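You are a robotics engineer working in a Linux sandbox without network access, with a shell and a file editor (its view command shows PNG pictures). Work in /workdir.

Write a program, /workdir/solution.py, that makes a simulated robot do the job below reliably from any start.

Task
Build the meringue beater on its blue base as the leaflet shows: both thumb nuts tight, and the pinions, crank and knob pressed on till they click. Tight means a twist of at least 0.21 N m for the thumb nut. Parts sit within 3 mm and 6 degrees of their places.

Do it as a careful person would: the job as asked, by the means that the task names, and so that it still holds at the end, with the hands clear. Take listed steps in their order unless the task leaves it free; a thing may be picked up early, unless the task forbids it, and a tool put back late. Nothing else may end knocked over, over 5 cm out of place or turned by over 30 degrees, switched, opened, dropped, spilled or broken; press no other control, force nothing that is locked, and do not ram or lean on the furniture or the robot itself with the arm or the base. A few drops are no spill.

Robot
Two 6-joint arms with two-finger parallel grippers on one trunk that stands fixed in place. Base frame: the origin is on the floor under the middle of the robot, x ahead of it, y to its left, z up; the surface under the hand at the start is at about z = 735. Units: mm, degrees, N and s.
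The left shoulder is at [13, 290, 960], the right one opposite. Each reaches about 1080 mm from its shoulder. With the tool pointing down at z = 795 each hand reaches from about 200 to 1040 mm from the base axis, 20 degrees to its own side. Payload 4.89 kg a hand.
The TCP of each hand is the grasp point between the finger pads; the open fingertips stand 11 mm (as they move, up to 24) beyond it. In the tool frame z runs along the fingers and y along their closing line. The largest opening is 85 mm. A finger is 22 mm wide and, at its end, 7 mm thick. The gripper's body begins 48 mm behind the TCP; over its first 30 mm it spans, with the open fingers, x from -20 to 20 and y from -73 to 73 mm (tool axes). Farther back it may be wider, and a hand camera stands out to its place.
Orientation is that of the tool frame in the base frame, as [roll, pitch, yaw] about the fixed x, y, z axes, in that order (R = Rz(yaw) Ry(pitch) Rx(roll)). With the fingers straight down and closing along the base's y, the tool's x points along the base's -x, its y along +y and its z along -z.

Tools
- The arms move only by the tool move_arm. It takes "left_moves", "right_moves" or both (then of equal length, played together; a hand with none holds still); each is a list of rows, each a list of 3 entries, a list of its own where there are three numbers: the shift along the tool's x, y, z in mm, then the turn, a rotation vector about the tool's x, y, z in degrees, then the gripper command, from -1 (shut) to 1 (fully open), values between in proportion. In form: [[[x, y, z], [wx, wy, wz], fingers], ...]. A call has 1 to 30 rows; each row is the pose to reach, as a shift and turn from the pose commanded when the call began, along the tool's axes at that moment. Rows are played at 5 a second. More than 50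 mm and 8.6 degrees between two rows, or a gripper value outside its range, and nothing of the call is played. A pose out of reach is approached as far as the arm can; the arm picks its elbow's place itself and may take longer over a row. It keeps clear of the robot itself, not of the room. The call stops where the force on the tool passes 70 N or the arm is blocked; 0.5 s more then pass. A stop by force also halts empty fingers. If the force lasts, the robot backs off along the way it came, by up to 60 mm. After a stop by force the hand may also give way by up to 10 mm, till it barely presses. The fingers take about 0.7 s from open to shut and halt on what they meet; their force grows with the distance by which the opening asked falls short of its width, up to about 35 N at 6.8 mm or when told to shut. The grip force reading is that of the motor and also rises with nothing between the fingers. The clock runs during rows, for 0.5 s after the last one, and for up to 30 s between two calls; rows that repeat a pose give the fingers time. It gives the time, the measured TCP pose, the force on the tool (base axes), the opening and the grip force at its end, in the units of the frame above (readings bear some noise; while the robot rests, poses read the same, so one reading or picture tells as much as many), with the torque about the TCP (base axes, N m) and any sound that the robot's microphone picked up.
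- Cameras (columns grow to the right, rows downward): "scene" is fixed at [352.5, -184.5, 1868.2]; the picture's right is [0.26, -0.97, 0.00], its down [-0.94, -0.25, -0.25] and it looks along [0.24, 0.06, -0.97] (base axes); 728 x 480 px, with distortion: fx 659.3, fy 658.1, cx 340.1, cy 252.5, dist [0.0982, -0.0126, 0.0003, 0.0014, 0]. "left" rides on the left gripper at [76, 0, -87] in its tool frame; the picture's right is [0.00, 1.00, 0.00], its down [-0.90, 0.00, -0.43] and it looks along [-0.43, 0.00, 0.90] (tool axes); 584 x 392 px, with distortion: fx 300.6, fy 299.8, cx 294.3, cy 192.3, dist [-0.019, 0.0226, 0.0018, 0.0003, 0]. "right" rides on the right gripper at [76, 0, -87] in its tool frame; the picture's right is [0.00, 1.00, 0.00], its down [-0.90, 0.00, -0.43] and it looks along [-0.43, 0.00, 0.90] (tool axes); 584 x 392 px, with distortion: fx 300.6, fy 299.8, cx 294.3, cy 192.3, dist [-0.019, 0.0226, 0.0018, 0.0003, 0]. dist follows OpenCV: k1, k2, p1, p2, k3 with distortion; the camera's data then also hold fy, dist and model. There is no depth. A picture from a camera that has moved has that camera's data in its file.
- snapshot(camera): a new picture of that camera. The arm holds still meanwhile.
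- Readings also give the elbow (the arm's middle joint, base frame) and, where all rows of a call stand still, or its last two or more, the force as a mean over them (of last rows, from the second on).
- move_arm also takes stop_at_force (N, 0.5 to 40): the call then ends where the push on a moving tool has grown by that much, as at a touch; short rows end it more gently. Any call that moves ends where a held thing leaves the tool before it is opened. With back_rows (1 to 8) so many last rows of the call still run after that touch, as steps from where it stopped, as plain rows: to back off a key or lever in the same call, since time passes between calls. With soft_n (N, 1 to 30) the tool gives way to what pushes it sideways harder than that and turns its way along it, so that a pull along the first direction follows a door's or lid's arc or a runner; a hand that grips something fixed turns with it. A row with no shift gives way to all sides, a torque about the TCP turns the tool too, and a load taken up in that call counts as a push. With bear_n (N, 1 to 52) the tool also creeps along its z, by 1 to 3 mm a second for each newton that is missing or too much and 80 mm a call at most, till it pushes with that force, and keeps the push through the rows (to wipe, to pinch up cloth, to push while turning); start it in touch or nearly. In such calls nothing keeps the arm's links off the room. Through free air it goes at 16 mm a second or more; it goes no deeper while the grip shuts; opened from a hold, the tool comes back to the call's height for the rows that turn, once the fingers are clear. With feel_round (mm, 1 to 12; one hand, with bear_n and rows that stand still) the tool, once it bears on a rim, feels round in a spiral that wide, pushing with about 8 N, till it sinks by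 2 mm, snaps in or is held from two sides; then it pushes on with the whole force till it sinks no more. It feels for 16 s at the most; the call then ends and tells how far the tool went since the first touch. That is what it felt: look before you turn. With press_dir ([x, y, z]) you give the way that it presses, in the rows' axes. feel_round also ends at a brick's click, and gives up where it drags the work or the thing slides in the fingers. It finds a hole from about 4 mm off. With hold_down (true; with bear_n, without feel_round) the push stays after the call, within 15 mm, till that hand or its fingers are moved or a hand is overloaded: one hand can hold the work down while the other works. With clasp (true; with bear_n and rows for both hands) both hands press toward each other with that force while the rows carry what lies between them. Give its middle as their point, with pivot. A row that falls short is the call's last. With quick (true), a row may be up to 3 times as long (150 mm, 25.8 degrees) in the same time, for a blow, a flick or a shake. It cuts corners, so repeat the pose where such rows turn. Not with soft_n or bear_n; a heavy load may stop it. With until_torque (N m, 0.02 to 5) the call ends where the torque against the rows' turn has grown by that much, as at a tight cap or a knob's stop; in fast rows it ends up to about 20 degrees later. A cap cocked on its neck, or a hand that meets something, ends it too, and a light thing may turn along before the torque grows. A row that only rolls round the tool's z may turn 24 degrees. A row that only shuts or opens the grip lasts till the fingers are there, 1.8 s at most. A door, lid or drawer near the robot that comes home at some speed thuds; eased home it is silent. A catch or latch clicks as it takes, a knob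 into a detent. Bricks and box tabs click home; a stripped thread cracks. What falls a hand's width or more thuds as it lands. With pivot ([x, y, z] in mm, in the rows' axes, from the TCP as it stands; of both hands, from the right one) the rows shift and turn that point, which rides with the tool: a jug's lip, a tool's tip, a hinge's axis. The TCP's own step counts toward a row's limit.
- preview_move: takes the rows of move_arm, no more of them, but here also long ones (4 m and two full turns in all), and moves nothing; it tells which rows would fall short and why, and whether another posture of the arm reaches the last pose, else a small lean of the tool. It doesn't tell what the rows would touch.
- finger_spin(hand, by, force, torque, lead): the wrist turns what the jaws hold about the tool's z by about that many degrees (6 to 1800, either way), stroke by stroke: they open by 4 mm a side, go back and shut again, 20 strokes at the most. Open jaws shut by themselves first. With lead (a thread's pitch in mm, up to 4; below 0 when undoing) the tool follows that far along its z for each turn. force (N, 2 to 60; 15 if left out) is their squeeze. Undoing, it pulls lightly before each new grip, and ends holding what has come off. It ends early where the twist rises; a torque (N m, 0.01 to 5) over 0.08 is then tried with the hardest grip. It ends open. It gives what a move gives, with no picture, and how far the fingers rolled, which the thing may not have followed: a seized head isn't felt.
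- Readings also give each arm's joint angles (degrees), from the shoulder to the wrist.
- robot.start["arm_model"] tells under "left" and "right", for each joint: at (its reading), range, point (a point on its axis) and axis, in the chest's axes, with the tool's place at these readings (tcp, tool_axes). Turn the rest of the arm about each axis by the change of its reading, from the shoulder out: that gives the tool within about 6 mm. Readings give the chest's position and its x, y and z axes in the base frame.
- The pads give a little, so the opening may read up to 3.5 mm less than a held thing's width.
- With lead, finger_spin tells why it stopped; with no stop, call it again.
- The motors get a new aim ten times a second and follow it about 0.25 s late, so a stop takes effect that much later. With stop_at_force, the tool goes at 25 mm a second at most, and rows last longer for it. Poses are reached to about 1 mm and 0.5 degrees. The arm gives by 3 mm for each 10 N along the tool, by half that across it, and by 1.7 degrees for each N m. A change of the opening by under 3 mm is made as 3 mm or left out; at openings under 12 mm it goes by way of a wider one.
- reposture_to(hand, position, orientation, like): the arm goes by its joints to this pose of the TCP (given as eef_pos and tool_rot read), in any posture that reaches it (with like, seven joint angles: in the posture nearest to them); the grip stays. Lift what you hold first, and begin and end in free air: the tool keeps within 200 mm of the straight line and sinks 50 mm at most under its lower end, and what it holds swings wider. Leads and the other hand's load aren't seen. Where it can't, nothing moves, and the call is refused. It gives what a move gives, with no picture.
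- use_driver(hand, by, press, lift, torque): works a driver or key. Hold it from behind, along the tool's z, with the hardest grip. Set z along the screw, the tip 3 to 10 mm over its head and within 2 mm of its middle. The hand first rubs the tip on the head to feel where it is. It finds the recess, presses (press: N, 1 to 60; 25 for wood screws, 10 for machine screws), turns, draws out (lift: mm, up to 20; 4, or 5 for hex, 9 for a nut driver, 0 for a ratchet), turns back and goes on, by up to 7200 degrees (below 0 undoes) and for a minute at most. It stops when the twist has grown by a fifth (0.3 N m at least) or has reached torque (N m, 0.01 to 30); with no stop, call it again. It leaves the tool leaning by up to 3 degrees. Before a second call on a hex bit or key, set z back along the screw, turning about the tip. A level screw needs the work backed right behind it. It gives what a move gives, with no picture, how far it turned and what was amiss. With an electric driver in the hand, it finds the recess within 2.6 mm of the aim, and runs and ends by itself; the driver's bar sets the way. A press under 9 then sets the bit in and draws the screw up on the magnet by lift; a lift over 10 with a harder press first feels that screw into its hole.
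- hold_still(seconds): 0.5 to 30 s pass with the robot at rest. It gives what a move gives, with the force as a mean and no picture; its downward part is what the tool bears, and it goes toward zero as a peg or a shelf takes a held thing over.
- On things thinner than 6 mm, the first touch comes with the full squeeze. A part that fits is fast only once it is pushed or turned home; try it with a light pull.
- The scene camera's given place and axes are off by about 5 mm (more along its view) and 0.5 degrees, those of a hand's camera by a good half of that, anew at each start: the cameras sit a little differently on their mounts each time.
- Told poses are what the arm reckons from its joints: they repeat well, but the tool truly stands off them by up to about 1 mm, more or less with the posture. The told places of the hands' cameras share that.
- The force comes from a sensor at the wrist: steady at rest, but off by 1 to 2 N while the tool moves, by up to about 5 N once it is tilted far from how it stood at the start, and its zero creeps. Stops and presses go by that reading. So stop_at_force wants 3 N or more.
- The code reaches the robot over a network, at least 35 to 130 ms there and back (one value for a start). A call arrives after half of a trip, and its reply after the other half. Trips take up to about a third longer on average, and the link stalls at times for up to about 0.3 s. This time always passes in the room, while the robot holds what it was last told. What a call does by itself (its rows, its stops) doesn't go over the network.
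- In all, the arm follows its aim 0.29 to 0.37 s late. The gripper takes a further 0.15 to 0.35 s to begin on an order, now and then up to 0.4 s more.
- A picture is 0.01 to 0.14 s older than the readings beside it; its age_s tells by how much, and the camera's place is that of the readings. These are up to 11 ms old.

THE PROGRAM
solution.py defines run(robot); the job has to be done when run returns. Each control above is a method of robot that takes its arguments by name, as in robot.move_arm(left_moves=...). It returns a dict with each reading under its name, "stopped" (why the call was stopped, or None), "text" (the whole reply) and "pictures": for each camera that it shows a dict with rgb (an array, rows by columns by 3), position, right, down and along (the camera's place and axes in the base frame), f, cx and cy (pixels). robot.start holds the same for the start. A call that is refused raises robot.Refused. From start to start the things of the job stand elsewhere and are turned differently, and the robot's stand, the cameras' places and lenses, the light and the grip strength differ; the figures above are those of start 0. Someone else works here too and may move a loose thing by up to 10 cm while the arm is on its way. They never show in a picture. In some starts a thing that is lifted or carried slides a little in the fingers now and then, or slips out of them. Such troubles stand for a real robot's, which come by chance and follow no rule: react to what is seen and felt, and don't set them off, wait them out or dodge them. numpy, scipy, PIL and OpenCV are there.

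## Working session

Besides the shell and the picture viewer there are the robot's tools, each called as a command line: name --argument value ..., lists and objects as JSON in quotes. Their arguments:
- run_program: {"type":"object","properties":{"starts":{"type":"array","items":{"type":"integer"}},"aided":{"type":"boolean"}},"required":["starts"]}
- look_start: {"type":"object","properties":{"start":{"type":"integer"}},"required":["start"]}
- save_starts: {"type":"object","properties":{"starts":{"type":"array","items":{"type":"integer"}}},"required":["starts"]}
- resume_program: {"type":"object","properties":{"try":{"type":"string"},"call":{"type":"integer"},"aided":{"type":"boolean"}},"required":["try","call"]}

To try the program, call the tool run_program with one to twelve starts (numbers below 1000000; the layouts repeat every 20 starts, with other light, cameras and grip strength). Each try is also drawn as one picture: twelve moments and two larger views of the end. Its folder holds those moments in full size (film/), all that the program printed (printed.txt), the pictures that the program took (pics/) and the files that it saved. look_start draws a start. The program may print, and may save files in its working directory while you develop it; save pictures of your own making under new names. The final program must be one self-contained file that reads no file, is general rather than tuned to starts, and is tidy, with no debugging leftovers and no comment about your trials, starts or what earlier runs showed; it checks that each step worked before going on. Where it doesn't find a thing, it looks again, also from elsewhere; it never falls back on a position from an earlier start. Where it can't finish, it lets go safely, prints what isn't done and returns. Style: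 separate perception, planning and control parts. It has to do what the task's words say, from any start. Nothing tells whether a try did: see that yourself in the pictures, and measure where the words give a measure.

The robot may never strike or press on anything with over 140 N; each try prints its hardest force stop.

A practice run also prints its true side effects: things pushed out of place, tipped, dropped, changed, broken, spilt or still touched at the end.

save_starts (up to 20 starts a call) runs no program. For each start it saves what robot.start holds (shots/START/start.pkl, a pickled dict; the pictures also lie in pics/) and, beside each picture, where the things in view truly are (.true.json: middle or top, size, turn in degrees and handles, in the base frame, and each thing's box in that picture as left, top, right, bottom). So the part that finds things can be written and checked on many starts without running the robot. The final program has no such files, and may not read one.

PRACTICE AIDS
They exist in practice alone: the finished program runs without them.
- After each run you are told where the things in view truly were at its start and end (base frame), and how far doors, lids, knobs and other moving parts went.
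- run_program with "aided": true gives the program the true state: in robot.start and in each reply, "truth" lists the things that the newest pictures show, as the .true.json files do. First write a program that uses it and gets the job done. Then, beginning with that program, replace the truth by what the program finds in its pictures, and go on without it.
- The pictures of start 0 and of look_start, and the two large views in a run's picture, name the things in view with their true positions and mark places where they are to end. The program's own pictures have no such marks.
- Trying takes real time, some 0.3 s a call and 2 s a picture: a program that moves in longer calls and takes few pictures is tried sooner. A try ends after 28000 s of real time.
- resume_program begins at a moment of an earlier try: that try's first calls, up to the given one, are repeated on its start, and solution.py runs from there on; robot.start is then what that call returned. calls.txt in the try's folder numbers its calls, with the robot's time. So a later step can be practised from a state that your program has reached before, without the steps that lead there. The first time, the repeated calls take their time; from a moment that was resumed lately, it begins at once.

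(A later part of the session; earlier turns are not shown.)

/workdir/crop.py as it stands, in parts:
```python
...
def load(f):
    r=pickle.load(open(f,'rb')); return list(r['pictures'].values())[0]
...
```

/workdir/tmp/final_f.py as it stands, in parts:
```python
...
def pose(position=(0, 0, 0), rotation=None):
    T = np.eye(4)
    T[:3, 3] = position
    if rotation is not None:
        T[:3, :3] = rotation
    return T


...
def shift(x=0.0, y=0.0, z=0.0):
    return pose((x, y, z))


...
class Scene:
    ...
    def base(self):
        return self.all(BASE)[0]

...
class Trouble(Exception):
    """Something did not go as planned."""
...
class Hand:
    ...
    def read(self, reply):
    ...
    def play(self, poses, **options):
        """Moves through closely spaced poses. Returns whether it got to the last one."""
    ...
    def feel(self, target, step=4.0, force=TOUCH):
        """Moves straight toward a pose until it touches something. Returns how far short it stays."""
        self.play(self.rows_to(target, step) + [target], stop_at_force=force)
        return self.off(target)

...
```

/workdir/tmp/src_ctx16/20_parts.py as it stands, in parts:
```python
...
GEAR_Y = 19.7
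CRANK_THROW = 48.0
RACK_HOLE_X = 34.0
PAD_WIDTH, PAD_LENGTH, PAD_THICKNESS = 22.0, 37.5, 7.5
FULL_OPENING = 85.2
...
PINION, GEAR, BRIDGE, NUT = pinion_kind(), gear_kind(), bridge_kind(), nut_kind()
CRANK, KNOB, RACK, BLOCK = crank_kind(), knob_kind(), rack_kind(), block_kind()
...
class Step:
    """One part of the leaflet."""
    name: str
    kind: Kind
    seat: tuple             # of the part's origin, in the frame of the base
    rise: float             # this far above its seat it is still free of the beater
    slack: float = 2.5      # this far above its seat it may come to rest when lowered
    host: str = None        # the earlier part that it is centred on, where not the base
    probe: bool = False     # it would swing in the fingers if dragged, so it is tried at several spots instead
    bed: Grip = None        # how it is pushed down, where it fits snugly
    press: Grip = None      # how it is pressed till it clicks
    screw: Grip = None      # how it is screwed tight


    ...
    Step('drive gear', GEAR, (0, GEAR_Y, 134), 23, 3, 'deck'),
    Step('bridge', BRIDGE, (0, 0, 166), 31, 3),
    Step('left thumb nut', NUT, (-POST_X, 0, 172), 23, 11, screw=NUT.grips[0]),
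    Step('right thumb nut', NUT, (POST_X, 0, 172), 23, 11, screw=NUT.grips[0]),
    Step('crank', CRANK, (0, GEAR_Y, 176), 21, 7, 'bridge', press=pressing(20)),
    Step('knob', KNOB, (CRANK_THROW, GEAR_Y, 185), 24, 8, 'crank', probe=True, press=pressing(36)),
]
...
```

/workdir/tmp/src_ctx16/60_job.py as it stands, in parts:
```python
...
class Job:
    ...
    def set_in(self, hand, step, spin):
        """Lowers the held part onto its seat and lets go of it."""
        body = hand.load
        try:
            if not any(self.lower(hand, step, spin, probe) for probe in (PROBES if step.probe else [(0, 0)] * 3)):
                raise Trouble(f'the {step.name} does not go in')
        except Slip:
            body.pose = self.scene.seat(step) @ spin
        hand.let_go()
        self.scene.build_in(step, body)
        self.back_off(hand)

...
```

```bash
cd /workdir && python3 - <<'E'
p='src/20_parts.py'; s=open(p).read()
s=s.replace('''CRANK_THROW = 48.0
''','''CRANK_THROW = 48.0
SHAFT_PLAY = 0.8                    # the bridge is slid against the gear's shaft, or the crank's weight would tip it
''')
s=s.replace('''    bed: Grip = None        # how it is pushed down''','''    nudge: float = 0.0      # once down, it is slid this far along x, within its play
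    bed: Grip = None        # how it is pushed down''')
s=s.replace("Step('bridge', BRIDGE, (0, 0, 166), 31, 3),","Step('bridge', BRIDGE, (0, 0, 166), 31, 3, nudge=-2 * SHAFT_PLAY),")
s=s.replace("Step('crank', CRANK, (0, GEAR_Y, 176),","Step('crank', CRANK, (SHAFT_PLAY, GEAR_Y, 176),")
s=s.replace("Step('knob', KNOB, (CRANK_THROW, GEAR_Y, 185),","Step('knob', KNOB, (SHAFT_PLAY + CRANK_THROW, GEAR_Y, 185),")
open(p,'w').write(s)
p='src/60_job.py'; s=open(p).read()
s=s.replace('''                raise Trouble(f'the {step.name} does not go in')
''','''                raise Trouble(f'the {step.name} does not go in')
            if step.nudge:
                hand.play([shift(*step.nudge * self.scene.base.pose[:3, 0]) @ hand.tool] * 3)
''')
open(p,'w').write(s)
E
python3 build.py --final; python3 lint.py; diff tmp/final_f.py solution.py; cp solution.py tmp/final_g.py; python3 build.py hooks.py
```

```text
2697 lines
unused ['__call__']
272a273
> SHAFT_PLAY = 0.8                    # the bridge is slid against the gear's shaft, or the crank's weight would tip it
565a567
>     nudge: float = 0.0      # once down, it is slid this far along x, within its play
580c582
<     Step('bridge', BRIDGE, (0, 0, 166), 31, 3),
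---
>     Step('bridge', BRIDGE, (0, 0, 166), 31, 3, nudge=-2 * SHAFT_PLAY),
583,584c585,586
<     Step('crank', CRANK, (0, GEAR_Y, 176), 21, 7, 'bridge', press=pressing(20)),
<     Step('knob', KNOB, (CRANK_THROW, GEAR_Y, 185), 24, 8, 'crank', probe=True, press=pressing(36)),
---
>     Step('crank', CRANK, (SHAFT_PLAY, GEAR_Y, 176), 21, 7, 'bridge', press=pressing(20)),
>     Step('knob', KNOB, (SHAFT_PLAY + CRANK_THROW, GEAR_Y, 185), 24, 8, 'crank', probe=True, press=pressing(36)),
2421a2424,2425
>             if step.nudge:
>                 hand.play([shift(*step.nudge * self.scene.base.pose[:3, 0]) @ hand.tool] * 3)
2773 lines
```

run_program --starts '[402,403]' --aided true

```text
start 402: the program ran to its end; ended at 1735 s after 591 calls; force stops 0; side effects: none; picture: runs/051_start402/film.png
truly, at the start (base frame, mm): beater base middle [823.0, -26.0, 829.0], turned -89.0 degrees; beater jar middle [716.0, 166.0, 791.0], turned -84.0 degrees; jar seal middle [887.0, 164.0, 741.0], turned -93.0 degrees; gear deck middle [890.0, -285.0, 752.0], turned -90.0 degrees; beater whisk middle [923.0, 236.0, 805.0], turned -117.0 degrees; beater whisk middle [733.0, 262.0, 805.0], turned -87.0 degrees; red drive gear middle [607.0, -424.0, 763.0], turned 162.0 degrees; gear bridge middle [774.0, -271.0, 754.0], turned -78.0 degrees; brass pinion middle [555.0, 74.0, 743.0], turned -98.0 degrees; brass pinion middle [710.0, 67.0, 743.0], turned 72.0 degrees; thumb nut middle [616.0, 8.0, 743.0], turned 83.0 degrees; thumb nut middle [694.0, -82.0, 743.0], turned 106.0 degrees; beater crank middle [594.0, -49.0, 744.0], turned -158.0 degrees; wooden crank knob middle [497.0, 185.0, 746.0], turned -154.0 degrees; gear block middle [687.0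, -225.0, 744.0], turned -90.0 degrees; bridge rest middle [769.0, -272.0, 743.0], turned -78.0 degrees
truly, at the end (base frame, mm): beater base middle [823.0, -26.0, 829.0], turned -89.0 degrees; beater jar middle [822.0, -27.0, 806.0], turned -111.0 degrees; gear deck middle [822.0, -26.0, 884.0], turned -89.0 degrees; beater whisk middle [810.0, -47.0, 829.0], turned -165.0 degrees; beater whisk middle [810.0, -4.0, 829.0], turned -93.0 degrees; red drive gear middle [842.0, -26.0, 897.0], turned -179.0 degrees; gear bridge middle [834.0, -25.0, 904.0], turned -89.0 degrees; brass pinion middle [810.0, -47.0, 891.0], turned -78.0 degrees; brass pinion middle [810.0, -4.0, 891.0], turned 135.0 degrees; thumb nut middle [822.0, 56.0, 915.0], turned 148.0 degrees; thumb nut middle [824.0, -108.0, 915.0], turned -175.0 degrees; beater crank middle [843.0, -50.0, 924.0], turned -88.0 degrees; wooden crank knob middle [843.0, -75.0, 937.0], turned 149.0 degrees
Trouble: the pinion slipped out of the fingers.
Trouble: the pinion is not where it was.
Trouble: the pinion is not where it was.
Trouble: the pinion is not where it was.
The beater is built.
sim 1735s cpu 282s pics 153

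start 403: the program ran to its end; ended at 1303 s after 462 calls; force stops 0; side effects: none; picture: runs/051_start403/film.png
truly, at the start (base frame, mm): beater base middle [679.0, -57.0, 829.0], turned -90.0 degrees; beater jar middle [547.0, 397.0, 791.0], turned 25.0 degrees; jar seal middle [693.0, 143.0, 741.0], turned -105.0 degrees; gear deck middle [739.0, -307.0, 752.0], turned -95.0 degrees; beater whisk middle [771.0, 184.0, 805.0], turned -127.0 degrees; beater whisk middle [785.0, 18.0, 805.0], turned 3.0 degrees; red drive gear middle [451.0, -176.0, 763.0], turned 151.0 degrees; gear bridge middle [631.0, -290.0, 754.0], turned -90.0 degrees; brass pinion middle [451.0, -100.0, 743.0], turned 104.0 degrees; brass pinion middle [498.0, 190.0, 743.0], turned -110.0 degrees; thumb nut middle [555.0, -359.0, 743.0], turned 159.0 degrees; thumb nut middle [543.0, -20.0, 743.0], turned 30.0 degrees; beater crank middle [453.0, -278.0, 744.0], turned 41.0 degrees; wooden crank knob middle [328.0, 49.0, 746.0], turned 116.0 degrees; whisk rack middle [685.0, 305.0, 800.0], turned -90.0 degrees; bridge rest middle [625.0, -290.0, 743.0], turned -90.0 degrees
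truly, at the end (base frame, mm): beater base middle [679.0, -57.0, 829.0], turned -90.0 degrees; beater jar middle [679.0, -58.0, 806.0], turned -4.0 degrees; gear deck middle [679.0, -57.0, 884.0], turned -90.0 degrees; beater whisk middle [667.0, -36.0, 829.0], turned -144.0 degrees; beater whisk middle [667.0, -78.0, 829.0], turned 36.0 degrees; red drive gear middle [699.0, -57.0, 897.0], turned 180.0 degrees; gear bridge middle [691.0, -57.0, 904.0], turned -91.0 degrees; brass pinion middle [667.0, -78.0, 891.0], turned 47.0 degrees; brass pinion middle [667.0, -36.0, 891.0], turned -153.0 degrees; thumb nut middle [680.0, 25.0, 915.0], turned 127.0 degrees; thumb nut middle [679.0, -139.0, 915.0], turned 53.0 degrees; beater crank middle [699.0, -82.0, 924.0], turned -90.0 degrees; wooden crank knob middle [698.0, -107.0, 936.0], turned -171.0 degrees
Trouble: the jar has moved.
The beater is built.
sim 1303s cpu 128s pics 117
```

```bash
cd /workdir; for s in 402 403; do grep -A16 "took bridge" runs/051_start$s/log.txt | cut -c1-175; done; cat > m3.py <<'E'
import pickle,glob,numpy as np
np.set_printoptions(precision=1,suppress=True,linewidth=150)
for d in sorted(glob.glob('runs/051_start*')):
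    prev=None; print(d)
    for f in sorted(glob.glob(d+'/p[0-9]*.pkl')):
        r=pickle.load(open(f,'rb')); L={t['name']:t for t in r['truth'] or []}
        if 'gear bridge' not in L or L['gear bridge']['centre'][2]<890: continue
        s=' '.join(f"{k.split()[-1]} {L[k]['centre']} y{L[k]['yaw']:.0f} t{L[k]['tilt']}" for k in ('gear bridge','red drive gear','beater crank','wooden crank knob') if k in L and L[k]['centre'][2]>880)
        if s!=prev: print(f[-7:-4],round(r['t']),list(r['built'])[-1],'|',s)
        prev=s
E
python3 m3.py | cut -c1-230
```

```text
 916.5   took bridge lean 0 r [ 774.7 -270.4  770.4] w47.7 F[-0.4  1.   0. ] load [ 762.9 -273.1   16.1] h-78.3 t0.0
 923.9    p102 seat True [ 0.3  0.2 -0.8] base [822.6 -25.4  -1. ] h-89.2 t0.0 
 926.2    p103 seat True [-0.4 -0.1 -0. ] base [822.2 -25.5  -1.1] h-89.0 t0.1 
 931.7    touch short 5.4 r [833.9 -25.8 920.4] w47.7 F[-0.8  1.3  0.4] load [822.1 -26.1 166.3] h-89.1 t0.2
 933.1   let go r [834.1 -24.6 920.4] w47.7 F[-1.9 -2.8 -0.9] load [822.3 -24.9 166.3] h-89.1 t0.3
 938.6   p104 seated bridge True [0.  0.3 0.5] tilt 0.6 yaw -0.2 sup 0.89 col 0.76 | true z 904 tilt 0
 938.6 CARRY nut L lean 0 cost 9 from [614.5   8.2] to seat
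 946.3    OFF [-1.5  1.4  2.6] [ 311.5 -451.4 1077.4] 20 time: 946.3|left_eef_pos: [309.9, 449.9, 1080.2]|left_tool_rot: [179.9, 0.3, -179.9]|left_ft_force: [0.3, 0.4, 0.0]|le
 960.0    p106 detect nut 1.49/0.70@616,8t0 0.07/0.07@734,-119t0 0.04/0.04@612,-19t0
 964.9    p107 refit [-0.1  0.  -0.1] [-0.  0. -1.] [615.8   7.7  -0. ] h0.3 t0.0
 972.1    shut 27.5
 972.1   took nut lean 0 l [615.1   7.8 762. ] w27.5 F[-0.2  0.3  0.5] load [615.7   7.7  -0.1] h-0.6 t0.0
 980.0    p108 seat True [ 0.1 -0.6 -0.9] base [821.9 -26.1  -2. ] h-89.1 t0.1 
 982.4    p109 seat True [ 0.  -0.2  0.4] base [822.1 -26.3  -1.6] h-89.1 t0.1 
 986.3    touch short 12.9 l [821.2  55.7 941.4] w27.5 F[0.1 0.5 1.2] load [821.3  55.7 179.2] h75.6 t0.3
 986.3   let go l [821.2  55.7 941.4] w27.5 F[0.1 0.5 1.2] load [821.3  55.7 179.2] h75.6 t0.3
 991.4   p110 seated left thumb nut True [ 0.6 -0.   8.1] tilt 0.2 yaw 164.7 sup 0.69 col 0.70 | true z 922 tilt 0
 587.6   took bridge lean 0 r [ 630.1 -289.4  770.4] w47.6 F[0.3 0.4 1.5] load [ 618.6 -289.5   15.8] h-89.9 t0.0
 594.4    p72 seat True [-0.2  0.4 -1.3] base [679.  -56.   -1.5] h-90.6 t0.0 
 596.6    p73 seat True [ 0.3 -0.2  0.2] base [679.3 -56.2  -1.3] h-90.6 t0.0 
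 602.0    touch short 5.1 r [690.4 -56.  920.2] w47.6 F[ 0.  -0.2  1.8] load [678.7 -56.  165.7] h-90.5 t0.2
 603.2   let go r [690.6 -55.8 920.2] w47.6 F[-0.7 -1.8  1.5] load [678.9 -55.9 165.7] h-90.3 t0.2
 608.0   p74 seated bridge True [0.  0.  0.3] tilt 0.5 yaw 0.3 sup 0.88 col 0.72 | true z 904 tilt 0
 608.0 CARRY nut R lean 0 cost 8 from [ 554.5 -359.7] to seat
 622.5    p76 detect nut 1.45/0.69@555,-359t0 0.23/0.12@468,-291t0 0.16/0.01@448,-233t0
 627.4    p77 refit [-0.   0.1 -0.1] [ 0.  -0.  -0.1] [ 555.1 -359.4   -0. ] h-1.4 t0.0
 634.5    shut 27.6
 634.5   took nut lean 0 r [ 554.6 -359.8  761.6] w27.6 F[ 0.3 -0.1  1.9] load [ 555.1 -359.3   -0.1] h-1.5 t0.0
 642.1    p78 seat True [-0.3 -0.4  1. ] base [678.8 -56.7  -0.3] h-90.3 t0.2 
 644.4    p79 seat True [ 0.1  0.  -0. ] base [678.8 -56.7  -0.3] h-90.3 t0.2 
 648.4    touch short 11.5 r [679.2  25.1 940.8] w27.2 F[0.2 0.4 1.8] load [679.5  24.8 179.1] h-15.3 t0.5
 648.4   let go r [679.2  25.1 940.8] w27.2 F[0.2 0.4 1.8] load [679.5  24.8 179.1] h-15.3 t0.5
 653.6   p80 seated left thumb nut True [ 0.1 -0.5  6.7] tilt 0.5 yaw 75.0 sup 0.67 col 0.70 | true z 922 tilt 0
 653.6 SCREW left thumb nut
runs/051_start402
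102 924 drive gear | bridge [834.0, -26.0, 958.0] y-89 t1 gear [842.0, -25.0, 897.0] y-179 t0
103 926 drive gear | bridge [834.0, -25.0, 934.0] y-89 t1 gear [842.0, -25.0, 897.0] y-179 t0
104 939 bridge | bridge [834.0, -25.0, 904.0] y-89 t0 gear [843.0, -25.0, 897.0] y-179 t0
120 1422 right thumb nut | bridge [834.0, -25.0, 904.0] y-89 t0 gear [842.0, -25.0, 897.0] y-179 t0
128 1504 right thumb nut | bridge [834.0, -25.0, 904.0] y-89 t0 gear [842.0, -25.0, 897.0] y-179 t0 crank [843.0, -49.0, 966.0] y-88 t1
129 1506 right thumb nut | bridge [834.0, -25.0, 904.0] y-89 t0 gear [842.0, -25.0, 897.0] y-179 t0 crank [842.0, -49.0, 944.0] y-88 t1
130 1516 crank | bridge [834.0, -25.0, 904.0] y-89 t0 gear [842.0, -26.0, 897.0] y-179 t1 crank [842.0, -50.0, 925.0] y-88 t1
132 1537 crank | bridge [834.0, -25.0, 904.0] y-89 t0 gear [842.0, -26.0, 897.0] y-179 t1 crank [843.0, -49.0, 924.0] y-88 t1
140 1602 crank | bridge [834.0, -25.0, 904.0] y-89 t0 gear [842.0, -26.0, 897.0] y-179 t1 crank [843.0, -49.0, 924.0] y-88 t1 knob [844.0, -75.0, 984.0] y152 t2
141 1604 crank | bridge [834.0, -25.0, 904.0] y-89 t0 gear [842.0, -26.0, 897.0] y-179 t1 crank [843.0, -49.0, 924.0] y-88 t1 knob [844.0, -75.0, 961.0] y152 t1
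142 1614 knob | bridge [834.0, -25.0, 904.0] y-89 t0 gear [842.0, -26.0, 897.0] y-178 t2 crank [844.0, -50.0, 924.0] y-87 t2 knob [845.0, -75.0, 938.0] y150 t2
144 1642 knob | bridge [834.0, -25.0, 904.0] y-89 t0 gear [842.0, -26.0, 897.0] y-178 t2 crank [844.0, -50.0, 924.0] y-87 t2 knob [845.0, -75.0, 937.0] y150 t2
148 1693 knob | bridge [834.0, -25.0, 904.0] y-89 t0 gear [842.0, -26.0, 897.0] y178 t2 crank [842.0, -50.0, 924.0] y-91 t2 knob [841.0, -75.0, 937.0] y146 t2
151 1724 knob | bridge [834.0, -25.0, 904.0] y-89 t0 gear [842.0, -26.0, 897.0] y-179 t2 crank [843.0, -50.0, 924.0] y-88 t2 knob [843.0, -75.0, 937.0] y149 t2
runs/051_start403
072 594 drive gear | bridge [692.0, -57.0, 957.0] y-91 t0 gear [699.0, -56.0, 897.0] y179 t0
073 597 drive gear | bridge [691.0, -56.0, 934.0] y-91 t0 gear [699.0, -56.0, 897.0] y179 t0
074 608 bridge | bridge [691.0, -56.0, 904.0] y-90 t0 gear [699.0, -56.0, 897.0] y179 t0
080 654 left thumb nut | bridge [691.0, -57.0, 904.0] y-91 t0 gear [699.0, -56.0, 897.0] y179 t0
082 842 left thumb nut | bridge [691.0, -57.0, 904.0] y-91 t0 gear [699.0, -56.0, 897.0] y180 t0
088 893 right thumb nut | bridge [691.0, -57.0, 904.0] y-91 t0 gear [699.0, -56.0, 897.0] y179 t0
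098 1161 right thumb nut | bridge [691.0, -57.0, 904.0] y-91 t0 gear [699.0, -56.0, 897.0] y179 t0 crank [699.0, -80.0, 966.0] y-91 t0
099 1163 right thumb nut | bridge [691.0, -57.0, 904.0] y-91 t0 gear [699.0, -56.0, 897.0] y179 t0 crank [698.0, -80.0, 944.0] y-91 t0
100 1172 crank | bridge [691.0, -57.0, 904.0] y-91 t0 gear [699.0, -57.0, 897.0] y179 t2 crank [698.0, -81.0, 925.0] y-91 t2
102 1190 crank | bridge [691.0, -57.0, 904.0] y-91 t0 gear [699.0, -57.0, 897.0] y179 t2 crank [698.0, -81.0, 924.0] y-91 t2
110 1250 crank | bridge [691.0, -57.0, 904.0] y-91 t0 gear [699.0, -57.0, 897.0] y179 t2 crank [698.0, -81.0, 924.0] y-91 t2 knob [699.0, -106.0, 983.0] y-165 t2
111 1252 crank | bridge [691.0, -57.0, 904.0] y-91 t0 gear [699.0, -57.0, 897.0] y179 t2 crank [698.0, -81.0, 924.0] y-91 t2 knob [699.0, -106.0, 960.0] y-165 t2
112 1262 knob | bridge [691.0, -57.0, 904.0] y-91 t0 gear [699.0, -57.0, 897.0] y-179 t3 crank [699.0, -81.0, 924.0] y-89 t3 knob [699.0, -107.0, 937.0] y-171 t3
114 1280 knob | bridge [691.0, -57.0, 904.0] y-91 t0 gear [699.0, -57.0, 897.0] y180 t3 crank [699.0, -82.0, 924.0] y-90 t3 knob [698.0, -107.0, 936.0] y-171 t3
```

```bash
cd /workdir && python3 - <<'E'
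p='src/20_parts.py'; s=open(p).read()
s=s.replace("nudge=-2 * SHAFT_PLAY","nudge=-2.6").replace("# once down, it is slid this far along x, within its play","# once down, it is slid along x to the end of its play, this far at most")
open(p,'w').write(s)
p='src/60_job.py'; s=open(p).read()
s=s.replace("hand.play([shift(*step.nudge * self.scene.base.pose[:3, 0]) @ hand.tool] * 3)","hand.feel(shift(*(step.nudge * self.scene.base.pose[:3, 0])) @ hand.tool, 0.5, 3.5)")
open(p,'w').write(s)
E
python3 build.py --final; python3 lint.py; diff tmp/final_f.py solution.py; cp solution.py tmp/final_g.py
```

```text
2697 lines
unused ['__call__']
272a273
> SHAFT_PLAY = 0.8                    # the bridge is slid against the gear's shaft, or the crank's weight would tip it
565a567
>     nudge: float = 0.0      # once down, it is slid along x to the end of its play, this far at most
580c582
<     Step('bridge', BRIDGE, (0, 0, 166), 31, 3),
---
>     Step('bridge', BRIDGE, (0, 0, 166), 31, 3, nudge=-2.6),
583,584c585,586
<     Step('crank', CRANK, (0, GEAR_Y, 176), 21, 7, 'bridge', press=pressing(20)),
<     Step('knob', KNOB, (CRANK_THROW, GEAR_Y, 185), 24, 8, 'crank', probe=True, press=pressing(36)),
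---
>     Step('crank', CRANK, (SHAFT_PLAY, GEAR_Y, 176), 21, 7, 'bridge', press=pressing(20)),
>     Step('knob', KNOB, (SHAFT_PLAY + CRANK_THROW, GEAR_Y, 185), 24, 8, 'crank', probe=True, press=pressing(36)),
2421a2424,2425
>             if step.nudge:
>                 hand.feel(shift(*(step.nudge * self.scene.base.pose[:3, 0])) @ hand.tool, 0.5, 3.5)
```

run_program --starts '[411,413,414,415,416,417,418,419,422,423,424,430]'

```text
start 411: the program ran to its end; ended at 1564 s after 524 calls; force stops 0; side effects: none; picture: runs/052_start411/film.png
truly, at the start (base frame, mm): beater base middle [878.0, -99.0, 829.0], turned -87.0 degrees; beater jar middle [635.0, -132.0, 791.0], turned -174.0 degrees; jar seal middle [942.0, 101.0, 741.0], turned -171.0 degrees; gear deck middle [942.0, -329.0, 752.0], turned -97.0 degrees; beater whisk middle [787.0, 216.0, 753.0], turned 112.0 degrees; beater whisk middle [798.0, 286.0, 805.0], turned -138.0 degrees; red drive gear middle [637.0, -1.0, 763.0], turned -57.0 degrees; gear bridge middle [831.0, -340.0, 754.0], turned -90.0 degrees; brass pinion middle [639.0, 148.0, 743.0], turned 159.0 degrees; brass pinion middle [993.0, -144.0, 743.0], turned -116.0 degrees; thumb nut middle [763.0, 92.0, 743.0], turned -98.0 degrees; thumb nut middle [690.0, 87.0, 743.0], turned 24.0 degrees; beater crank middle [724.0, -364.0, 744.0], turned -45.0 degrees; wooden crank knob middle [843.0, 61.0, 746.0], turned -91.0 degrees; gear block middle [737.0, -275.0, 744.0], turned -90.0 degrees; bridge rest middle [825.0, -340.0, 743.0], turned -90.0 degrees
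truly, at the end (base frame, mm): beater base middle [847.0, -105.0, 829.0], turned -89.0 degrees; beater jar middle [847.0, -106.0, 806.0], turned -162.0 degrees; jar seal middle [847.0, -106.0, 860.0], turned 161.0 degrees; gear deck middle [847.0, -105.0, 884.0], turned -89.0 degrees; beater whisk middle [836.0, -126.0, 829.0], turned -54.0 degrees; beater whisk middle [835.0, -85.0, 829.0], turned -146.0 degrees; red drive gear middle [867.0, -106.0, 897.0], turned -88.0 degrees; gear bridge middle [858.0, -106.0, 904.0], turned -89.0 degrees; brass pinion middle [835.0, -85.0, 891.0], turned -146.0 degrees; brass pinion middle [836.0, -126.0, 891.0], turned -125.0 degrees; thumb nut middle [848.0, -187.0, 915.0], turned -50.0 degrees; thumb nut middle [845.0, -23.0, 915.0], turned -35.0 degrees; beater crank middle [867.0, -130.0, 923.0], turned -88.0 degrees; wooden crank knob middle [868.0, -156.0, 936.0], turned 139.0 degrees
Trouble: the whisk slipped out of the fingers.
The beater is built.

start 413: the program ran to its end; ended at 1494 s after 537 calls; force stops 0; side effects: none; picture: runs/052_start413/film.png
truly, at the start (base frame, mm): beater base middle [844.0, -87.0, 829.0], turned 174.0 degrees; beater jar middle [716.0, 113.0, 791.0], turned 116.0 degrees; jar seal middle [895.0, 135.0, 741.0], turned -87.0 degrees; gear deck middle [890.0, -285.0, 752.0], turned -90.0 degrees; beater whisk middle [612.0, 213.0, 805.0], turned 105.0 degrees; beater whisk middle [881.0, 87.0, 752.0], turned -25.0 degrees; red drive gear middle [746.0, -486.0, 763.0], turned 152.0 degrees; gear bridge middle [770.0, -297.0, 754.0], turned -82.0 degrees; brass pinion middle [909.0, 43.0, 743.0], turned 84.0 degrees; brass pinion middle [639.0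, -89.0, 743.0], turned -144.0 degrees; thumb nut middle [663.0, -29.0, 743.0], turned -23.0 degrees; thumb nut middle [652.0, -301.0, 743.0], turned 151.0 degrees; beater crank middle [533.0, -125.0, 744.0], turned -104.0 degrees; wooden crank knob middle [714.0, 340.0, 746.0], turned -16.0 degrees; bridge rest middle [765.0, -298.0, 743.0], turned -82.0 degrees; gear block middle [687.0, -225.0, 744.0], turned -90.0 degrees
truly, at the end (base frame, mm): beater base middle [800.0, -93.0, 829.0], turned 180.0 degrees; beater jar middle [800.0, -93.0, 806.0], turned 130.0 degrees; gear deck middle [800.0, -92.0, 884.0], turned 180.0 degrees; beater whisk middle [822.0, -80.0, 829.0], turned 130.0 degrees; beater whisk middle [780.0, -80.0, 829.0], turned 62.0 degrees; red drive gear middle [799.0, -112.0, 897.0], turned 165.0 degrees; gear bridge middle [799.0, -104.0, 904.0], turned 180.0 degrees; brass pinion middle [780.0, -80.0, 891.0], turned 103.0 degrees; brass pinion middle [822.0, -80.0, 891.0], turned -113.0 degrees; thumb nut middle [718.0, -92.0, 915.0], turned -37.0 degrees; thumb nut middle [882.0, -93.0, 915.0], turned 34.0 degrees; beater crank middle [775.0, -112.0, 923.0], turned 180.0 degrees; wooden crank knob middle [749.0, -112.0, 936.0], turned 90.0 degrees
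Trouble: the pinion slipped out of the fingers.
The beater is built.

start 414: the program ran to its end; ended at 1482 s after 523 calls; force stops 0; side effects: none; picture: runs/052_start414/film.png
truly, at the start (base frame, mm): beater base middle [577.0, -109.0, 829.0], turned 162.0 degrees; beater jar middle [631.0, 69.0, 791.0], turned -100.0 degrees; jar seal middle [784.0, 74.0, 741.0], turned -72.0 degrees; gear deck middle [791.0, -269.0, 752.0], turned -95.0 degrees; beater whisk middle [751.0, 28.0, 755.0], turned 166.0 degrees; beater whisk middle [528.0, 154.0, 805.0], turned 73.0 degrees; red drive gear middle [674.0, -501.0, 763.0], turned 167.0 degrees; gear bridge middle [681.0, -331.0, 754.0], turned -93.0 degrees; brass pinion middle [786.0, -36.0, 743.0], turned 14.0 degrees; brass pinion middle [472.0, -341.0, 743.0], turned 158.0 degrees; thumb nut middle [516.0, -235.0, 743.0], turned -4.0 degrees; thumb nut middle [520.0, 61.0, 743.0], turned -176.0 degrees; beater crank middle [538.0, -350.0, 744.0], turned 179.0 degrees; wooden crank knob middle [706.0, 377.0, 746.0], turned 144.0 degrees; gear block middle [587.0, -275.0, 744.0], turned -90.0 degrees; bridge rest middle [676.0, -331.0, 743.0], turned -93.0 degrees
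truly, at the end (base frame, mm): beater base middle [577.0, -109.0, 829.0], turned 162.0 degrees; beater jar middle [578.0, -108.0, 806.0], turned -97.0 degrees; jar seal middle [578.0, -108.0, 860.0], turned -72.0 degrees; gear deck middle [578.0, -108.0, 884.0], turned 162.0 degrees; beater whisk middle [562.0, -90.0, 829.0], turned -33.0 degrees; beater whisk middle [601.0, -104.0, 829.0], turned 86.0 degrees; red drive gear middle [571.0, -127.0, 897.0], turned -109.0 degrees; gear bridge middle [574.0, -120.0, 904.0], turned 162.0 degrees; brass pinion middle [601.0, -104.0, 891.0], turned -10.0 degrees; brass pinion middle [562.0, -90.0, 891.0], turned -178.0 degrees; thumb nut middle [499.0, -83.0, 915.0], turned -127.0 degrees; thumb nut middle [655.0, -134.0, 915.0], turned -177.0 degrees; beater crank middle [549.0, -120.0, 924.0], turned 160.0 degrees; wooden crank knob middle [525.0, -111.0, 937.0], turned 162.0 degrees
The beater is built.

start 415: the program ran to its end; ended at 1403 s after 477 calls; force stops 0; side effects: none; picture: runs/052_start415/film.png
truly, at the start (base frame, mm): beater base middle [769.0, -29.0, 829.0], turned -94.0 degrees; beater jar middle [649.0, 158.0, 791.0], turned 174.0 degrees; jar seal middle [783.0, 156.0, 741.0], turned -92.0 degrees; gear deck middle [839.0, -299.0, 752.0], turned -90.0 degrees; beater whisk middle [766.0, 136.0, 805.0], turned -105.0 degrees; beater whisk middle [644.0, 351.0, 805.0], turned -155.0 degrees; red drive gear middle [650.0, -96.0, 763.0], turned -8.0 degrees; gear bridge middle [734.0, -278.0, 754.0], turned -90.0 degrees; brass pinion middle [709.0, 268.0, 743.0], turned 145.0 degrees; brass pinion middle [437.0, 118.0, 743.0], turned -90.0 degrees; thumb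 nut middle [662.0, -283.0, 743.0], turned -26.0 degrees; thumb nut middle [515.0, 157.0, 743.0], turned 127.0 degrees; beater crank middle [604.0, -383.0, 744.0], turned -129.0 degrees; wooden crank knob middle [660.0, -28.0, 746.0], turned 96.0 degrees; gear block middle [637.0, -225.0, 744.0], turned -90.0 degrees; whisk rack middle [785.0, 305.0, 800.0], turned -90.0 degrees
truly, at the end (base frame, mm): beater base middle [769.0, -29.0, 829.0], turned -94.0 degrees; beater jar middle [769.0, -30.0, 806.0], turned 153.0 degrees; jar seal middle [769.0, -30.0, 860.0], turned 45.0 degrees; gear deck middle [769.0, -30.0, 884.0], turned -94.0 degrees; beater whisk middle [756.0, -50.0, 829.0], turned -126.0 degrees; beater whisk middle [759.0, -8.0, 829.0], turned 162.0 degrees; red drive gear middle [789.0, -31.0, 897.0], turned 11.0 degrees; gear bridge middle [781.0, -29.0, 904.0], turned -94.0 degrees; brass pinion middle [756.0, -50.0, 891.0], turned 151.0 degrees; brass pinion middle [759.0, -8.0, 891.0], turned -170.0 degrees; thumb nut middle [763.0, -111.0, 915.0], turned 91.0 degrees; thumb nut middle [775.0, 53.0, 915.0], turned 47.0 degrees; beater crank middle [788.0, -54.0, 924.0], turned -93.0 degrees; wooden crank knob middle [787.0, -79.0, 938.0], turned -169.0 degrees
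The beater is built.

start 416: the program ran to its end; ended at 1363 s after 484 calls; force stops 0; side effects: none; picture: runs/052_start416/film.png
truly, at the start (base frame, mm): beater base middle [775.0, -82.0, 829.0], turned -90.0 degrees; beater jar middle [462.0, -72.0, 791.0], turned 98.0 degrees; jar seal middle [744.0, 105.0, 741.0], turned 101.0 degrees; gear deck middle [847.0, -301.0, 752.0], turned -87.0 degrees; beater whisk middle [755.0, 370.0, 805.0], turned 116.0 degrees; beater whisk middle [803.0, 72.0, 805.0], turned 129.0 degrees; red drive gear middle [628.0, -182.0, 763.0], turned 23.0 degrees; gear bridge middle [727.0, -366.0, 754.0], turned -84.0 degrees; brass pinion middle [606.0, 1.0, 743.0], turned -4.0 degrees; brass pinion middle [566.0, -64.0, 743.0], turned 117.0 degrees; thumb nut middle [596.0, -385.0, 743.0], turned 66.0 degrees; thumb nut middle [885.0, -31.0, 743.0], turned -139.0 degrees; beater crank middle [492.0, -310.0, 744.0], turned 94.0 degrees; wooden crank knob middle [599.0, 172.0, 746.0], turned 35.0 degrees; whisk rack middle [785.0, 255.0, 800.0], turned -90.0 degrees; bridge rest middle [722.0, -366.0, 743.0], turned -84.0 degrees
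truly, at the end (base frame, mm): beater base middle [775.0, -82.0, 829.0], turned -90.0 degrees; beater jar middle [775.0, -81.0, 806.0], turned 97.0 degrees; jar seal middle [775.0, -81.0, 860.0], turned 102.0 degrees; gear deck middle [775.0, -81.0, 884.0], turned -90.0 degrees; beater whisk middle [763.0, -60.0, 829.0], turned 28.0 degrees; beater whisk middle [763.0, -102.0, 829.0], turned 90.0 degrees; red drive gear middle [795.0, -82.0, 897.0], turned -31.0 degrees; gear bridge middle [786.0, -81.0, 904.0], turned -90.0 degrees; brass pinion middle [763.0, -102.0, 891.0], turned -54.0 degrees; brass pinion middle [763.0, -60.0, 891.0], turned 75.0 degrees; thumb nut middle [775.0, 0.0, 915.0], turned 160.0 degrees; thumb nut middle [775.0, -164.0, 915.0], turned -110.0 degrees; beater crank middle [795.0, -106.0, 924.0], turned -90.0 degrees; wooden crank knob middle [794.0, -131.0, 936.0], turned -91.0 degrees
Trouble: the pinion has moved.
The beater is built.

start 417: the program ran to its end; ended at 1539 s after 534 calls; force stops 0; side effects: none; picture: runs/052_start417/film.png
truly, at the start (base frame, mm): beater base middle [755.0, -39.0, 829.0], turned -88.0 degrees; beater jar middle [464.0, 4.0, 791.0], turned 93.0 degrees; jar seal middle [799.0, 146.0, 741.0], turned -86.0 degrees; gear deck middle [791.0, -262.0, 752.0], turned -87.0 degrees; beater whisk middle [537.0, 238.0, 805.0], turned -7.0 degrees; beater whisk middle [803.0, 167.0, 805.0], turned -180.0 degrees; red drive gear middle [465.0, -282.0, 763.0], turned 78.0 degrees; gear bridge middle [672.0, -309.0, 754.0], turned -83.0 degrees; brass pinion middle [599.0, 17.0, 743.0], turned 94.0 degrees; brass pinion middle [456.0, 113.0, 743.0], turned 134.0 degrees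; thumb nut middle [630.0, 74.0, 743.0], turned -6.0 degrees; thumb nut middle [550.0, -134.0, 743.0], turned -26.0 degrees; beater crank middle [677.0, -495.0, 744.0], turned -63.0 degrees; wooden crank knob middle [630.0, 316.0, 746.0], turned 131.0 degrees; gear block middle [587.0, -225.0, 744.0], turned -90.0 degrees; bridge rest middle [667.0, -310.0, 743.0], turned -83.0 degrees
truly, at the end (base frame, mm): beater base middle [755.0, -39.0, 829.0], turned -88.0 degrees; beater jar middle [755.0, -38.0, 806.0], turned 96.0 degrees; jar seal middle [755.0, -38.0, 860.0], turned -108.0 degrees; gear deck middle [755.0, -39.0, 884.0], turned -88.0 degrees; beater whisk middle [743.0, -19.0, 829.0], turned -3.0 degrees; beater whisk middle [744.0, -61.0, 829.0], turned 136.0 degrees; red drive gear middle [776.0, -38.0, 897.0], turned 138.0 degrees; gear bridge middle [767.0, -38.0, 904.0], turned -88.0 degrees; brass pinion middle [744.0, -61.0, 891.0], turned 92.0 degrees; brass pinion middle [743.0, -19.0, 891.0], turned -175.0 degrees; thumb nut middle [759.0, -121.0, 915.0], turned 90.0 degrees; thumb nut middle [752.0, 43.0, 915.0], turned -144.0 degrees; beater crank middle [777.0, -61.0, 924.0], turned -87.0 degrees; wooden crank knob middle [778.0, -86.0, 938.0], turned 140.0 degrees
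Trouble: the knob cannot be taken that way.
The beater is built.

start 418: the program ran to its end; ended at 1466 s after 536 calls; force stops 0; side effects: none; picture: runs/052_start418/film.png
truly, at the start (base frame, mm): beater base middle [850.0, -41.0, 829.0], turned -100.0 degrees; beater jar middle [710.0, 199.0, 791.0], turned 101.0 degrees; jar seal middle [846.0, 159.0, 741.0], turned -87.0 degrees; gear deck middle [879.0, -295.0, 752.0], turned -91.0 degrees; beater whisk middle [604.0, 161.0, 805.0], turned 77.0 degrees; beater whisk middle [691.0, 325.0, 805.0], turned -45.0 degrees; red drive gear middle [584.0, -9.0, 763.0], turned -175.0 degrees; gear bridge middle [781.0, -290.0, 754.0], turned -90.0 degrees; brass pinion middle [691.0, -113.0, 743.0], turned -98.0 degrees; brass pinion middle [586.0, -325.0, 743.0], turned -105.0 degrees; thumb nut middle [576.0, -181.0, 743.0], turned -67.0 degrees; thumb nut middle [570.0, -265.0, 743.0], turned 178.0 degrees; beater crank middle [798.0, -491.0, 744.0], turned -28.0 degrees; wooden crank knob middle [656.0, 54.0, 746.0], turned 5.0 degrees; gear block middle [687.0, -225.0, 744.0], turned -90.0 degrees; bridge rest middle [775.0, -290.0, 743.0], turned -90.0 degrees
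truly, at the end (base frame, mm): beater base middle [827.0, -44.0, 829.0], turned -100.0 degrees; beater jar middle [827.0, -44.0, 806.0], turned -27.0 degrees; gear deck middle [827.0, -44.0, 884.0], turned -100.0 degrees; beater whisk middle [819.0, -21.0, 829.0], turned 30.0 degrees; beater whisk middle [811.0, -62.0, 829.0], turned -39.0 degrees; red drive gear middle [846.0, -48.0, 897.0], turned 141.0 degrees; gear bridge middle [838.0, -46.0, 904.0], turned -100.0 degrees; brass pinion middle [811.0, -62.0, 891.0], turned -86.0 degrees; brass pinion middle [819.0, -21.0, 891.0], turned -74.0 degrees; thumb nut middle [842.0, 37.0, 915.0], turned -25.0 degrees; thumb nut middle [813.0, -125.0, 915.0], turned -126.0 degrees; beater crank middle [842.0, -72.0, 923.0], turned -100.0 degrees; wooden crank knob middle [838.0, -97.0, 936.0], turned -101.0 degrees
Trouble: the fingers missed the pinion.
The beater is built.

start 419: the program ran to its end; ended at 1334 s after 465 calls; force stops 0; side effects: none; picture: runs/052_start419/film.png
truly, at the start (base frame, mm): beater base middle [690.0, -52.0, 829.0], turned -94.0 degrees; beater jar middle [451.0, 226.0, 791.0], turned -159.0 degrees; jar seal middle [699.0, 144.0, 741.0], turned -104.0 degrees; gear deck middle [779.0, -391.0, 752.0], turned -110.0 degrees; beater whisk middle [590.0, 197.0, 805.0], turned -174.0 degrees; beater whisk middle [461.0, 69.0, 805.0], turned -159.0 degrees; red drive gear middle [443.0, -375.0, 763.0], turned -177.0 degrees; gear bridge middle [627.0, -308.0, 754.0], turned -79.0 degrees; brass pinion middle [565.0, 93.0, 743.0], turned -110.0 degrees; brass pinion middle [539.0, -114.0, 743.0], turned -161.0 degrees; thumb nut middle [391.0, -107.0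, 743.0], turned 100.0 degrees; thumb nut middle [486.0, -64.0, 743.0], turned -169.0 degrees; beater crank middle [443.0, -265.0, 744.0], turned -46.0 degrees; wooden crank knob middle [544.0, 26.0, 746.0], turned 104.0 degrees; leaflet middle [906.0, 3.0, 868.0], turned -89.0 degrees; whisk rack middle [685.0, 305.0, 800.0], turned -90.0 degrees
truly, at the end (base frame, mm): beater base middle [690.0, -52.0, 829.0], turned -94.0 degrees; beater jar middle [691.0, -53.0, 806.0], turned 164.0 degrees; jar seal middle [691.0, -53.0, 860.0], turned 29.0 degrees; gear deck middle [691.0, -53.0, 884.0], turned -94.0 degrees; beater whisk middle [678.0, -73.0, 829.0], turned 78.0 degrees; beater whisk middle [681.0, -31.0, 829.0], turned -164.0 degrees; red drive gear middle [711.0, -54.0, 897.0], turned -107.0 degrees; gear bridge middle [702.0, -53.0, 904.0], turned -94.0 degrees; brass pinion middle [678.0, -73.0, 891.0], turned -143.0 degrees; brass pinion middle [681.0, -31.0, 891.0], turned -117.0 degrees; thumb nut middle [697.0, 30.0, 915.0], turned 57.0 degrees; thumb nut middle [684.0, -134.0, 915.0], turned -133.0 degrees; beater crank middle [709.0, -77.0, 924.0], turned -93.0 degrees; wooden crank knob middle [708.0, -102.0, 938.0], turned -170.0 degrees
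The beater is built.

start 422: the program ran to its end; ended at 1370 s after 464 calls; force stops 0; side effects: none; picture: runs/052_start422/film.png
truly, at the start (base frame, mm): beater base middle [823.0, -26.0, 829.0], turned -89.0 degrees; beater jar middle [716.0, 166.0, 791.0], turned -84.0 degrees; jar seal middle [887.0, 164.0, 741.0], turned -93.0 degrees; gear deck middle [890.0, -285.0, 752.0], turned -90.0 degrees; beater whisk middle [923.0, 236.0, 805.0], turned -117.0 degrees; beater whisk middle [733.0, 262.0, 805.0], turned -87.0 degrees; red drive gear middle [607.0, -424.0, 763.0], turned 162.0 degrees; gear bridge middle [774.0, -271.0, 754.0], turned -78.0 degrees; brass pinion middle [555.0, 74.0, 743.0], turned -98.0 degrees; brass pinion middle [710.0, 67.0, 743.0], turned 72.0 degrees; thumb nut middle [616.0, 8.0, 743.0], turned 83.0 degrees; thumb nut middle [694.0, -82.0, 743.0], turned 106.0 degrees; beater crank middle [594.0, -49.0, 744.0], turned -158.0 degrees; wooden crank knob middle [497.0, 185.0, 746.0], turned -154.0 degrees; whisk rack middle [835.0, 305.0, 800.0], turned -90.0 degrees; gear block middle [687.0, -225.0, 744.0], turned -90.0 degrees
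truly, at the end (base frame, mm): beater base middle [822.0, -26.0, 829.0], turned -89.0 degrees; beater jar middle [823.0, -26.0, 806.0], turned -111.0 degrees; jar seal middle [823.0, -26.0, 860.0], turned -176.0 degrees; gear deck middle [823.0, -26.0, 884.0], turned -89.0 degrees; beater whisk middle [811.0, -48.0, 829.0], turned -164.0 degrees; beater whisk middle [811.0, -6.0, 829.0], turned -98.0 degrees; red drive gear middle [843.0, -26.0, 897.0], turned -179.0 degrees; gear bridge middle [835.0, -25.0, 904.0], turned -89.0 degrees; brass pinion middle [811.0, -6.0, 891.0], turned -45.0 degrees; brass pinion middle [811.0, -48.0, 891.0], turned 119.0 degrees; thumb nut middle [821.0, 56.0, 915.0], turned 149.0 degrees; thumb nut middle [824.0, -108.0, 915.0], turned -179.0 degrees; beater crank middle [844.0, -49.0, 924.0], turned -89.0 degrees; wooden crank knob middle [844.0, -75.0, 937.0], turned 150.0 degrees
Trouble: the fingers met something on their way in.
The beater is built.

start 423: the program ran to its end; ended at 1354 s after 467 calls; force stops 0; side effects: none; picture: runs/052_start423/film.png
truly, at the start (base frame, mm): beater base middle [679.0, -57.0, 829.0], turned -90.0 degrees; beater jar middle [547.0, 396.0, 791.0], turned 25.0 degrees; jar seal middle [693.0, 143.0, 741.0], turned -105.0 degrees; gear deck middle [739.0, -307.0, 752.0], turned -95.0 degrees; beater whisk middle [771.0, 184.0, 805.0], turned -127.0 degrees; beater whisk middle [785.0, 18.0, 805.0], turned 3.0 degrees; red drive gear middle [451.0, -176.0, 763.0], turned 151.0 degrees; gear bridge middle [631.0, -290.0, 754.0], turned -90.0 degrees; brass pinion middle [451.0, -100.0, 743.0], turned 104.0 degrees; brass pinion middle [499.0, 189.0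, 743.0], turned -110.0 degrees; thumb nut middle [555.0, -360.0, 743.0], turned 159.0 degrees; thumb nut middle [543.0, -21.0, 743.0], turned 30.0 degrees; beater crank middle [453.0, -278.0, 744.0], turned 41.0 degrees; wooden crank knob middle [328.0, 49.0, 746.0], turned 116.0 degrees; whisk rack middle [685.0, 305.0, 800.0], turned -90.0 degrees; bridge rest middle [625.0, -290.0, 743.0], turned -90.0 degrees
truly, at the end (base frame, mm): beater base middle [679.0, -57.0, 829.0], turned -90.0 degrees; beater jar middle [679.0, -57.0, 806.0], turned -38.0 degrees; jar seal middle [678.0, -57.0, 860.0], turned -121.0 degrees; gear deck middle [680.0, -57.0, 884.0], turned -90.0 degrees; beater whisk middle [667.0, -35.0, 829.0], turned -136.0 degrees; beater whisk middle [668.0, -77.0, 829.0], turned 33.0 degrees; red drive gear middle [699.0, -57.0, 897.0], turned -165.0 degrees; gear bridge middle [691.0, -57.0, 904.0], turned -91.0 degrees; brass pinion middle [668.0, -77.0, 891.0], turned 44.0 degrees; brass pinion middle [667.0, -35.0, 891.0], turned -122.0 degrees; thumb nut middle [680.0, 25.0, 915.0], turned 111.0 degrees; thumb nut middle [679.0, -139.0, 915.0], turned 65.0 degrees; beater crank middle [699.0, -81.0, 924.0], turned -91.0 degrees; wooden crank knob middle [698.0, -106.0, 937.0], turned -160.0 degrees
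Trouble: the bridge slipped out of the fingers.
The beater is built.

start 424: the program ran to its end; ended at 1408 s after 520 calls; force stops 0; side effects: none; picture: runs/052_start424/film.png
truly, at the start (base frame, mm): beater base middle [700.0, -33.0, 829.0], turned -91.0 degrees; beater jar middle [513.0, 371.0, 791.0], turned 79.0 degrees; jar seal middle [679.0, 190.0, 741.0], turned -88.0 degrees; gear deck middle [737.0, -310.0, 752.0], turned -85.0 degrees; beater whisk middle [490.0, 217.0, 805.0], turned 7.0 degrees; beater whisk middle [695.0, 372.0, 805.0], turned -41.0 degrees; red drive gear middle [447.0, -35.0, 763.0], turned 51.0 degrees; gear bridge middle [615.0, -298.0, 754.0], turned -84.0 degrees; brass pinion middle [461.0, -156.0, 743.0], turned 165.0 degrees; brass pinion middle [531.0, 143.0, 743.0], turned -9.0 degrees; thumb nut middle [420.0, -211.0, 743.0], turned -52.0 degrees; thumb nut middle [462.0, -336.0, 743.0], turned 21.0 degrees; beater crank middle [570.0, -51.0, 744.0], turned 33.0 degrees; wooden crank knob middle [568.0, 23.0, 746.0], turned -5.0 degrees; bridge rest middle [610.0, -299.0, 743.0], turned -84.0 degrees; gear block middle [537.0, -225.0, 744.0], turned -90.0 degrees
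truly, at the end (base frame, mm): beater base middle [700.0, -33.0, 829.0], turned -91.0 degrees; beater jar middle [700.0, -33.0, 806.0], turned 33.0 degrees; jar seal middle [700.0, -33.0, 860.0], turned -88.0 degrees; gear deck middle [700.0, -33.0, 884.0], turned -91.0 degrees; beater whisk middle [689.0, -12.0, 829.0], turned -48.0 degrees; beater whisk middle [688.0, -53.0, 829.0], turned -153.0 degrees; red drive gear middle [720.0, -33.0, 897.0], turned 15.0 degrees; gear bridge middle [711.0, -33.0, 904.0], turned -91.0 degrees; brass pinion middle [688.0, -53.0, 891.0], turned 126.0 degrees; brass pinion middle [689.0, -12.0, 891.0], turned -25.0 degrees; thumb nut middle [698.0, -115.0, 915.0], turned -3.0 degrees; thumb nut middle [701.0, 49.0, 915.0], turned -23.0 degrees; beater crank middle [719.0, -57.0, 924.0], turned -91.0 degrees; wooden crank knob middle [718.0, -83.0, 937.0], turned 73.0 degrees
Trouble: the deck has moved.
The beater is built.

start 430: the program ran to its end; ended at 1434 s after 510 calls; force stops 0; side effects: none; picture: runs/052_start430/film.png
truly, at the start (base frame, mm): beater base middle [654.0, -58.0, 829.0], turned -91.0 degrees; beater jar middle [575.0, 157.0, 791.0], turned -88.0 degrees; jar seal middle [745.0, 156.0, 741.0], turned -97.0 degrees; gear deck middle [738.0, -291.0, 752.0], turned -86.0 degrees; beater whisk middle [763.0, 336.0, 805.0], turned -20.0 degrees; beater whisk middle [817.0, 218.0, 805.0], turned 123.0 degrees; red drive gear middle [429.0, -380.0, 763.0], turned -58.0 degrees; gear bridge middle [623.0, -293.0, 754.0], turned -90.0 degrees; brass pinion middle [771.0, 17.0, 743.0], turned -7.0 degrees; brass pinion middle [551.0, -9.0, 743.0], turned -47.0 degrees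; thumb nut middle [416.0, 202.0, 743.0], turned -32.0 degrees; thumb nut middle [421.0, -203.0, 743.0], turned 62.0 degrees; beater crank middle [502.0, -339.0, 744.0], turned -85.0 degrees; wooden crank knob middle [532.0, -145.0, 746.0], turned -107.0 degrees; bridge rest middle [618.0, -293.0, 743.0], turned -90.0 degrees; gear block middle [537.0, -225.0, 744.0], turned -90.0 degrees
truly, at the end (base frame, mm): beater base middle [654.0, -58.0, 829.0], turned -91.0 degrees; beater jar middle [655.0, -59.0, 806.0], turned -116.0 degrees; jar seal middle [654.0, -59.0, 860.0], turned -152.0 degrees; gear deck middle [655.0, -58.0, 884.0], turned -91.0 degrees; beater whisk middle [643.0, -78.0, 829.0], turned -130.0 degrees; beater whisk middle [643.0, -37.0, 829.0], turned 127.0 degrees; red drive gear middle [675.0, -59.0, 897.0], turned -59.0 degrees; gear bridge middle [666.0, -58.0, 904.0], turned -91.0 degrees; brass pinion middle [643.0, -37.0, 891.0], turned -72.0 degrees; brass pinion middle [643.0, -78.0, 891.0], turned 7.0 degrees; thumb nut middle [656.0, 24.0, 915.0], turned -24.0 degrees; thumb nut middle [653.0, -140.0, 915.0], turned 114.0 degrees; beater crank middle [675.0, -83.0, 924.0], turned -89.0 degrees; wooden crank knob middle [675.0, -108.0, 937.0], turned 171.0 degrees
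Trouble: the crank slipped out of the fingers.
The beater is built.
```

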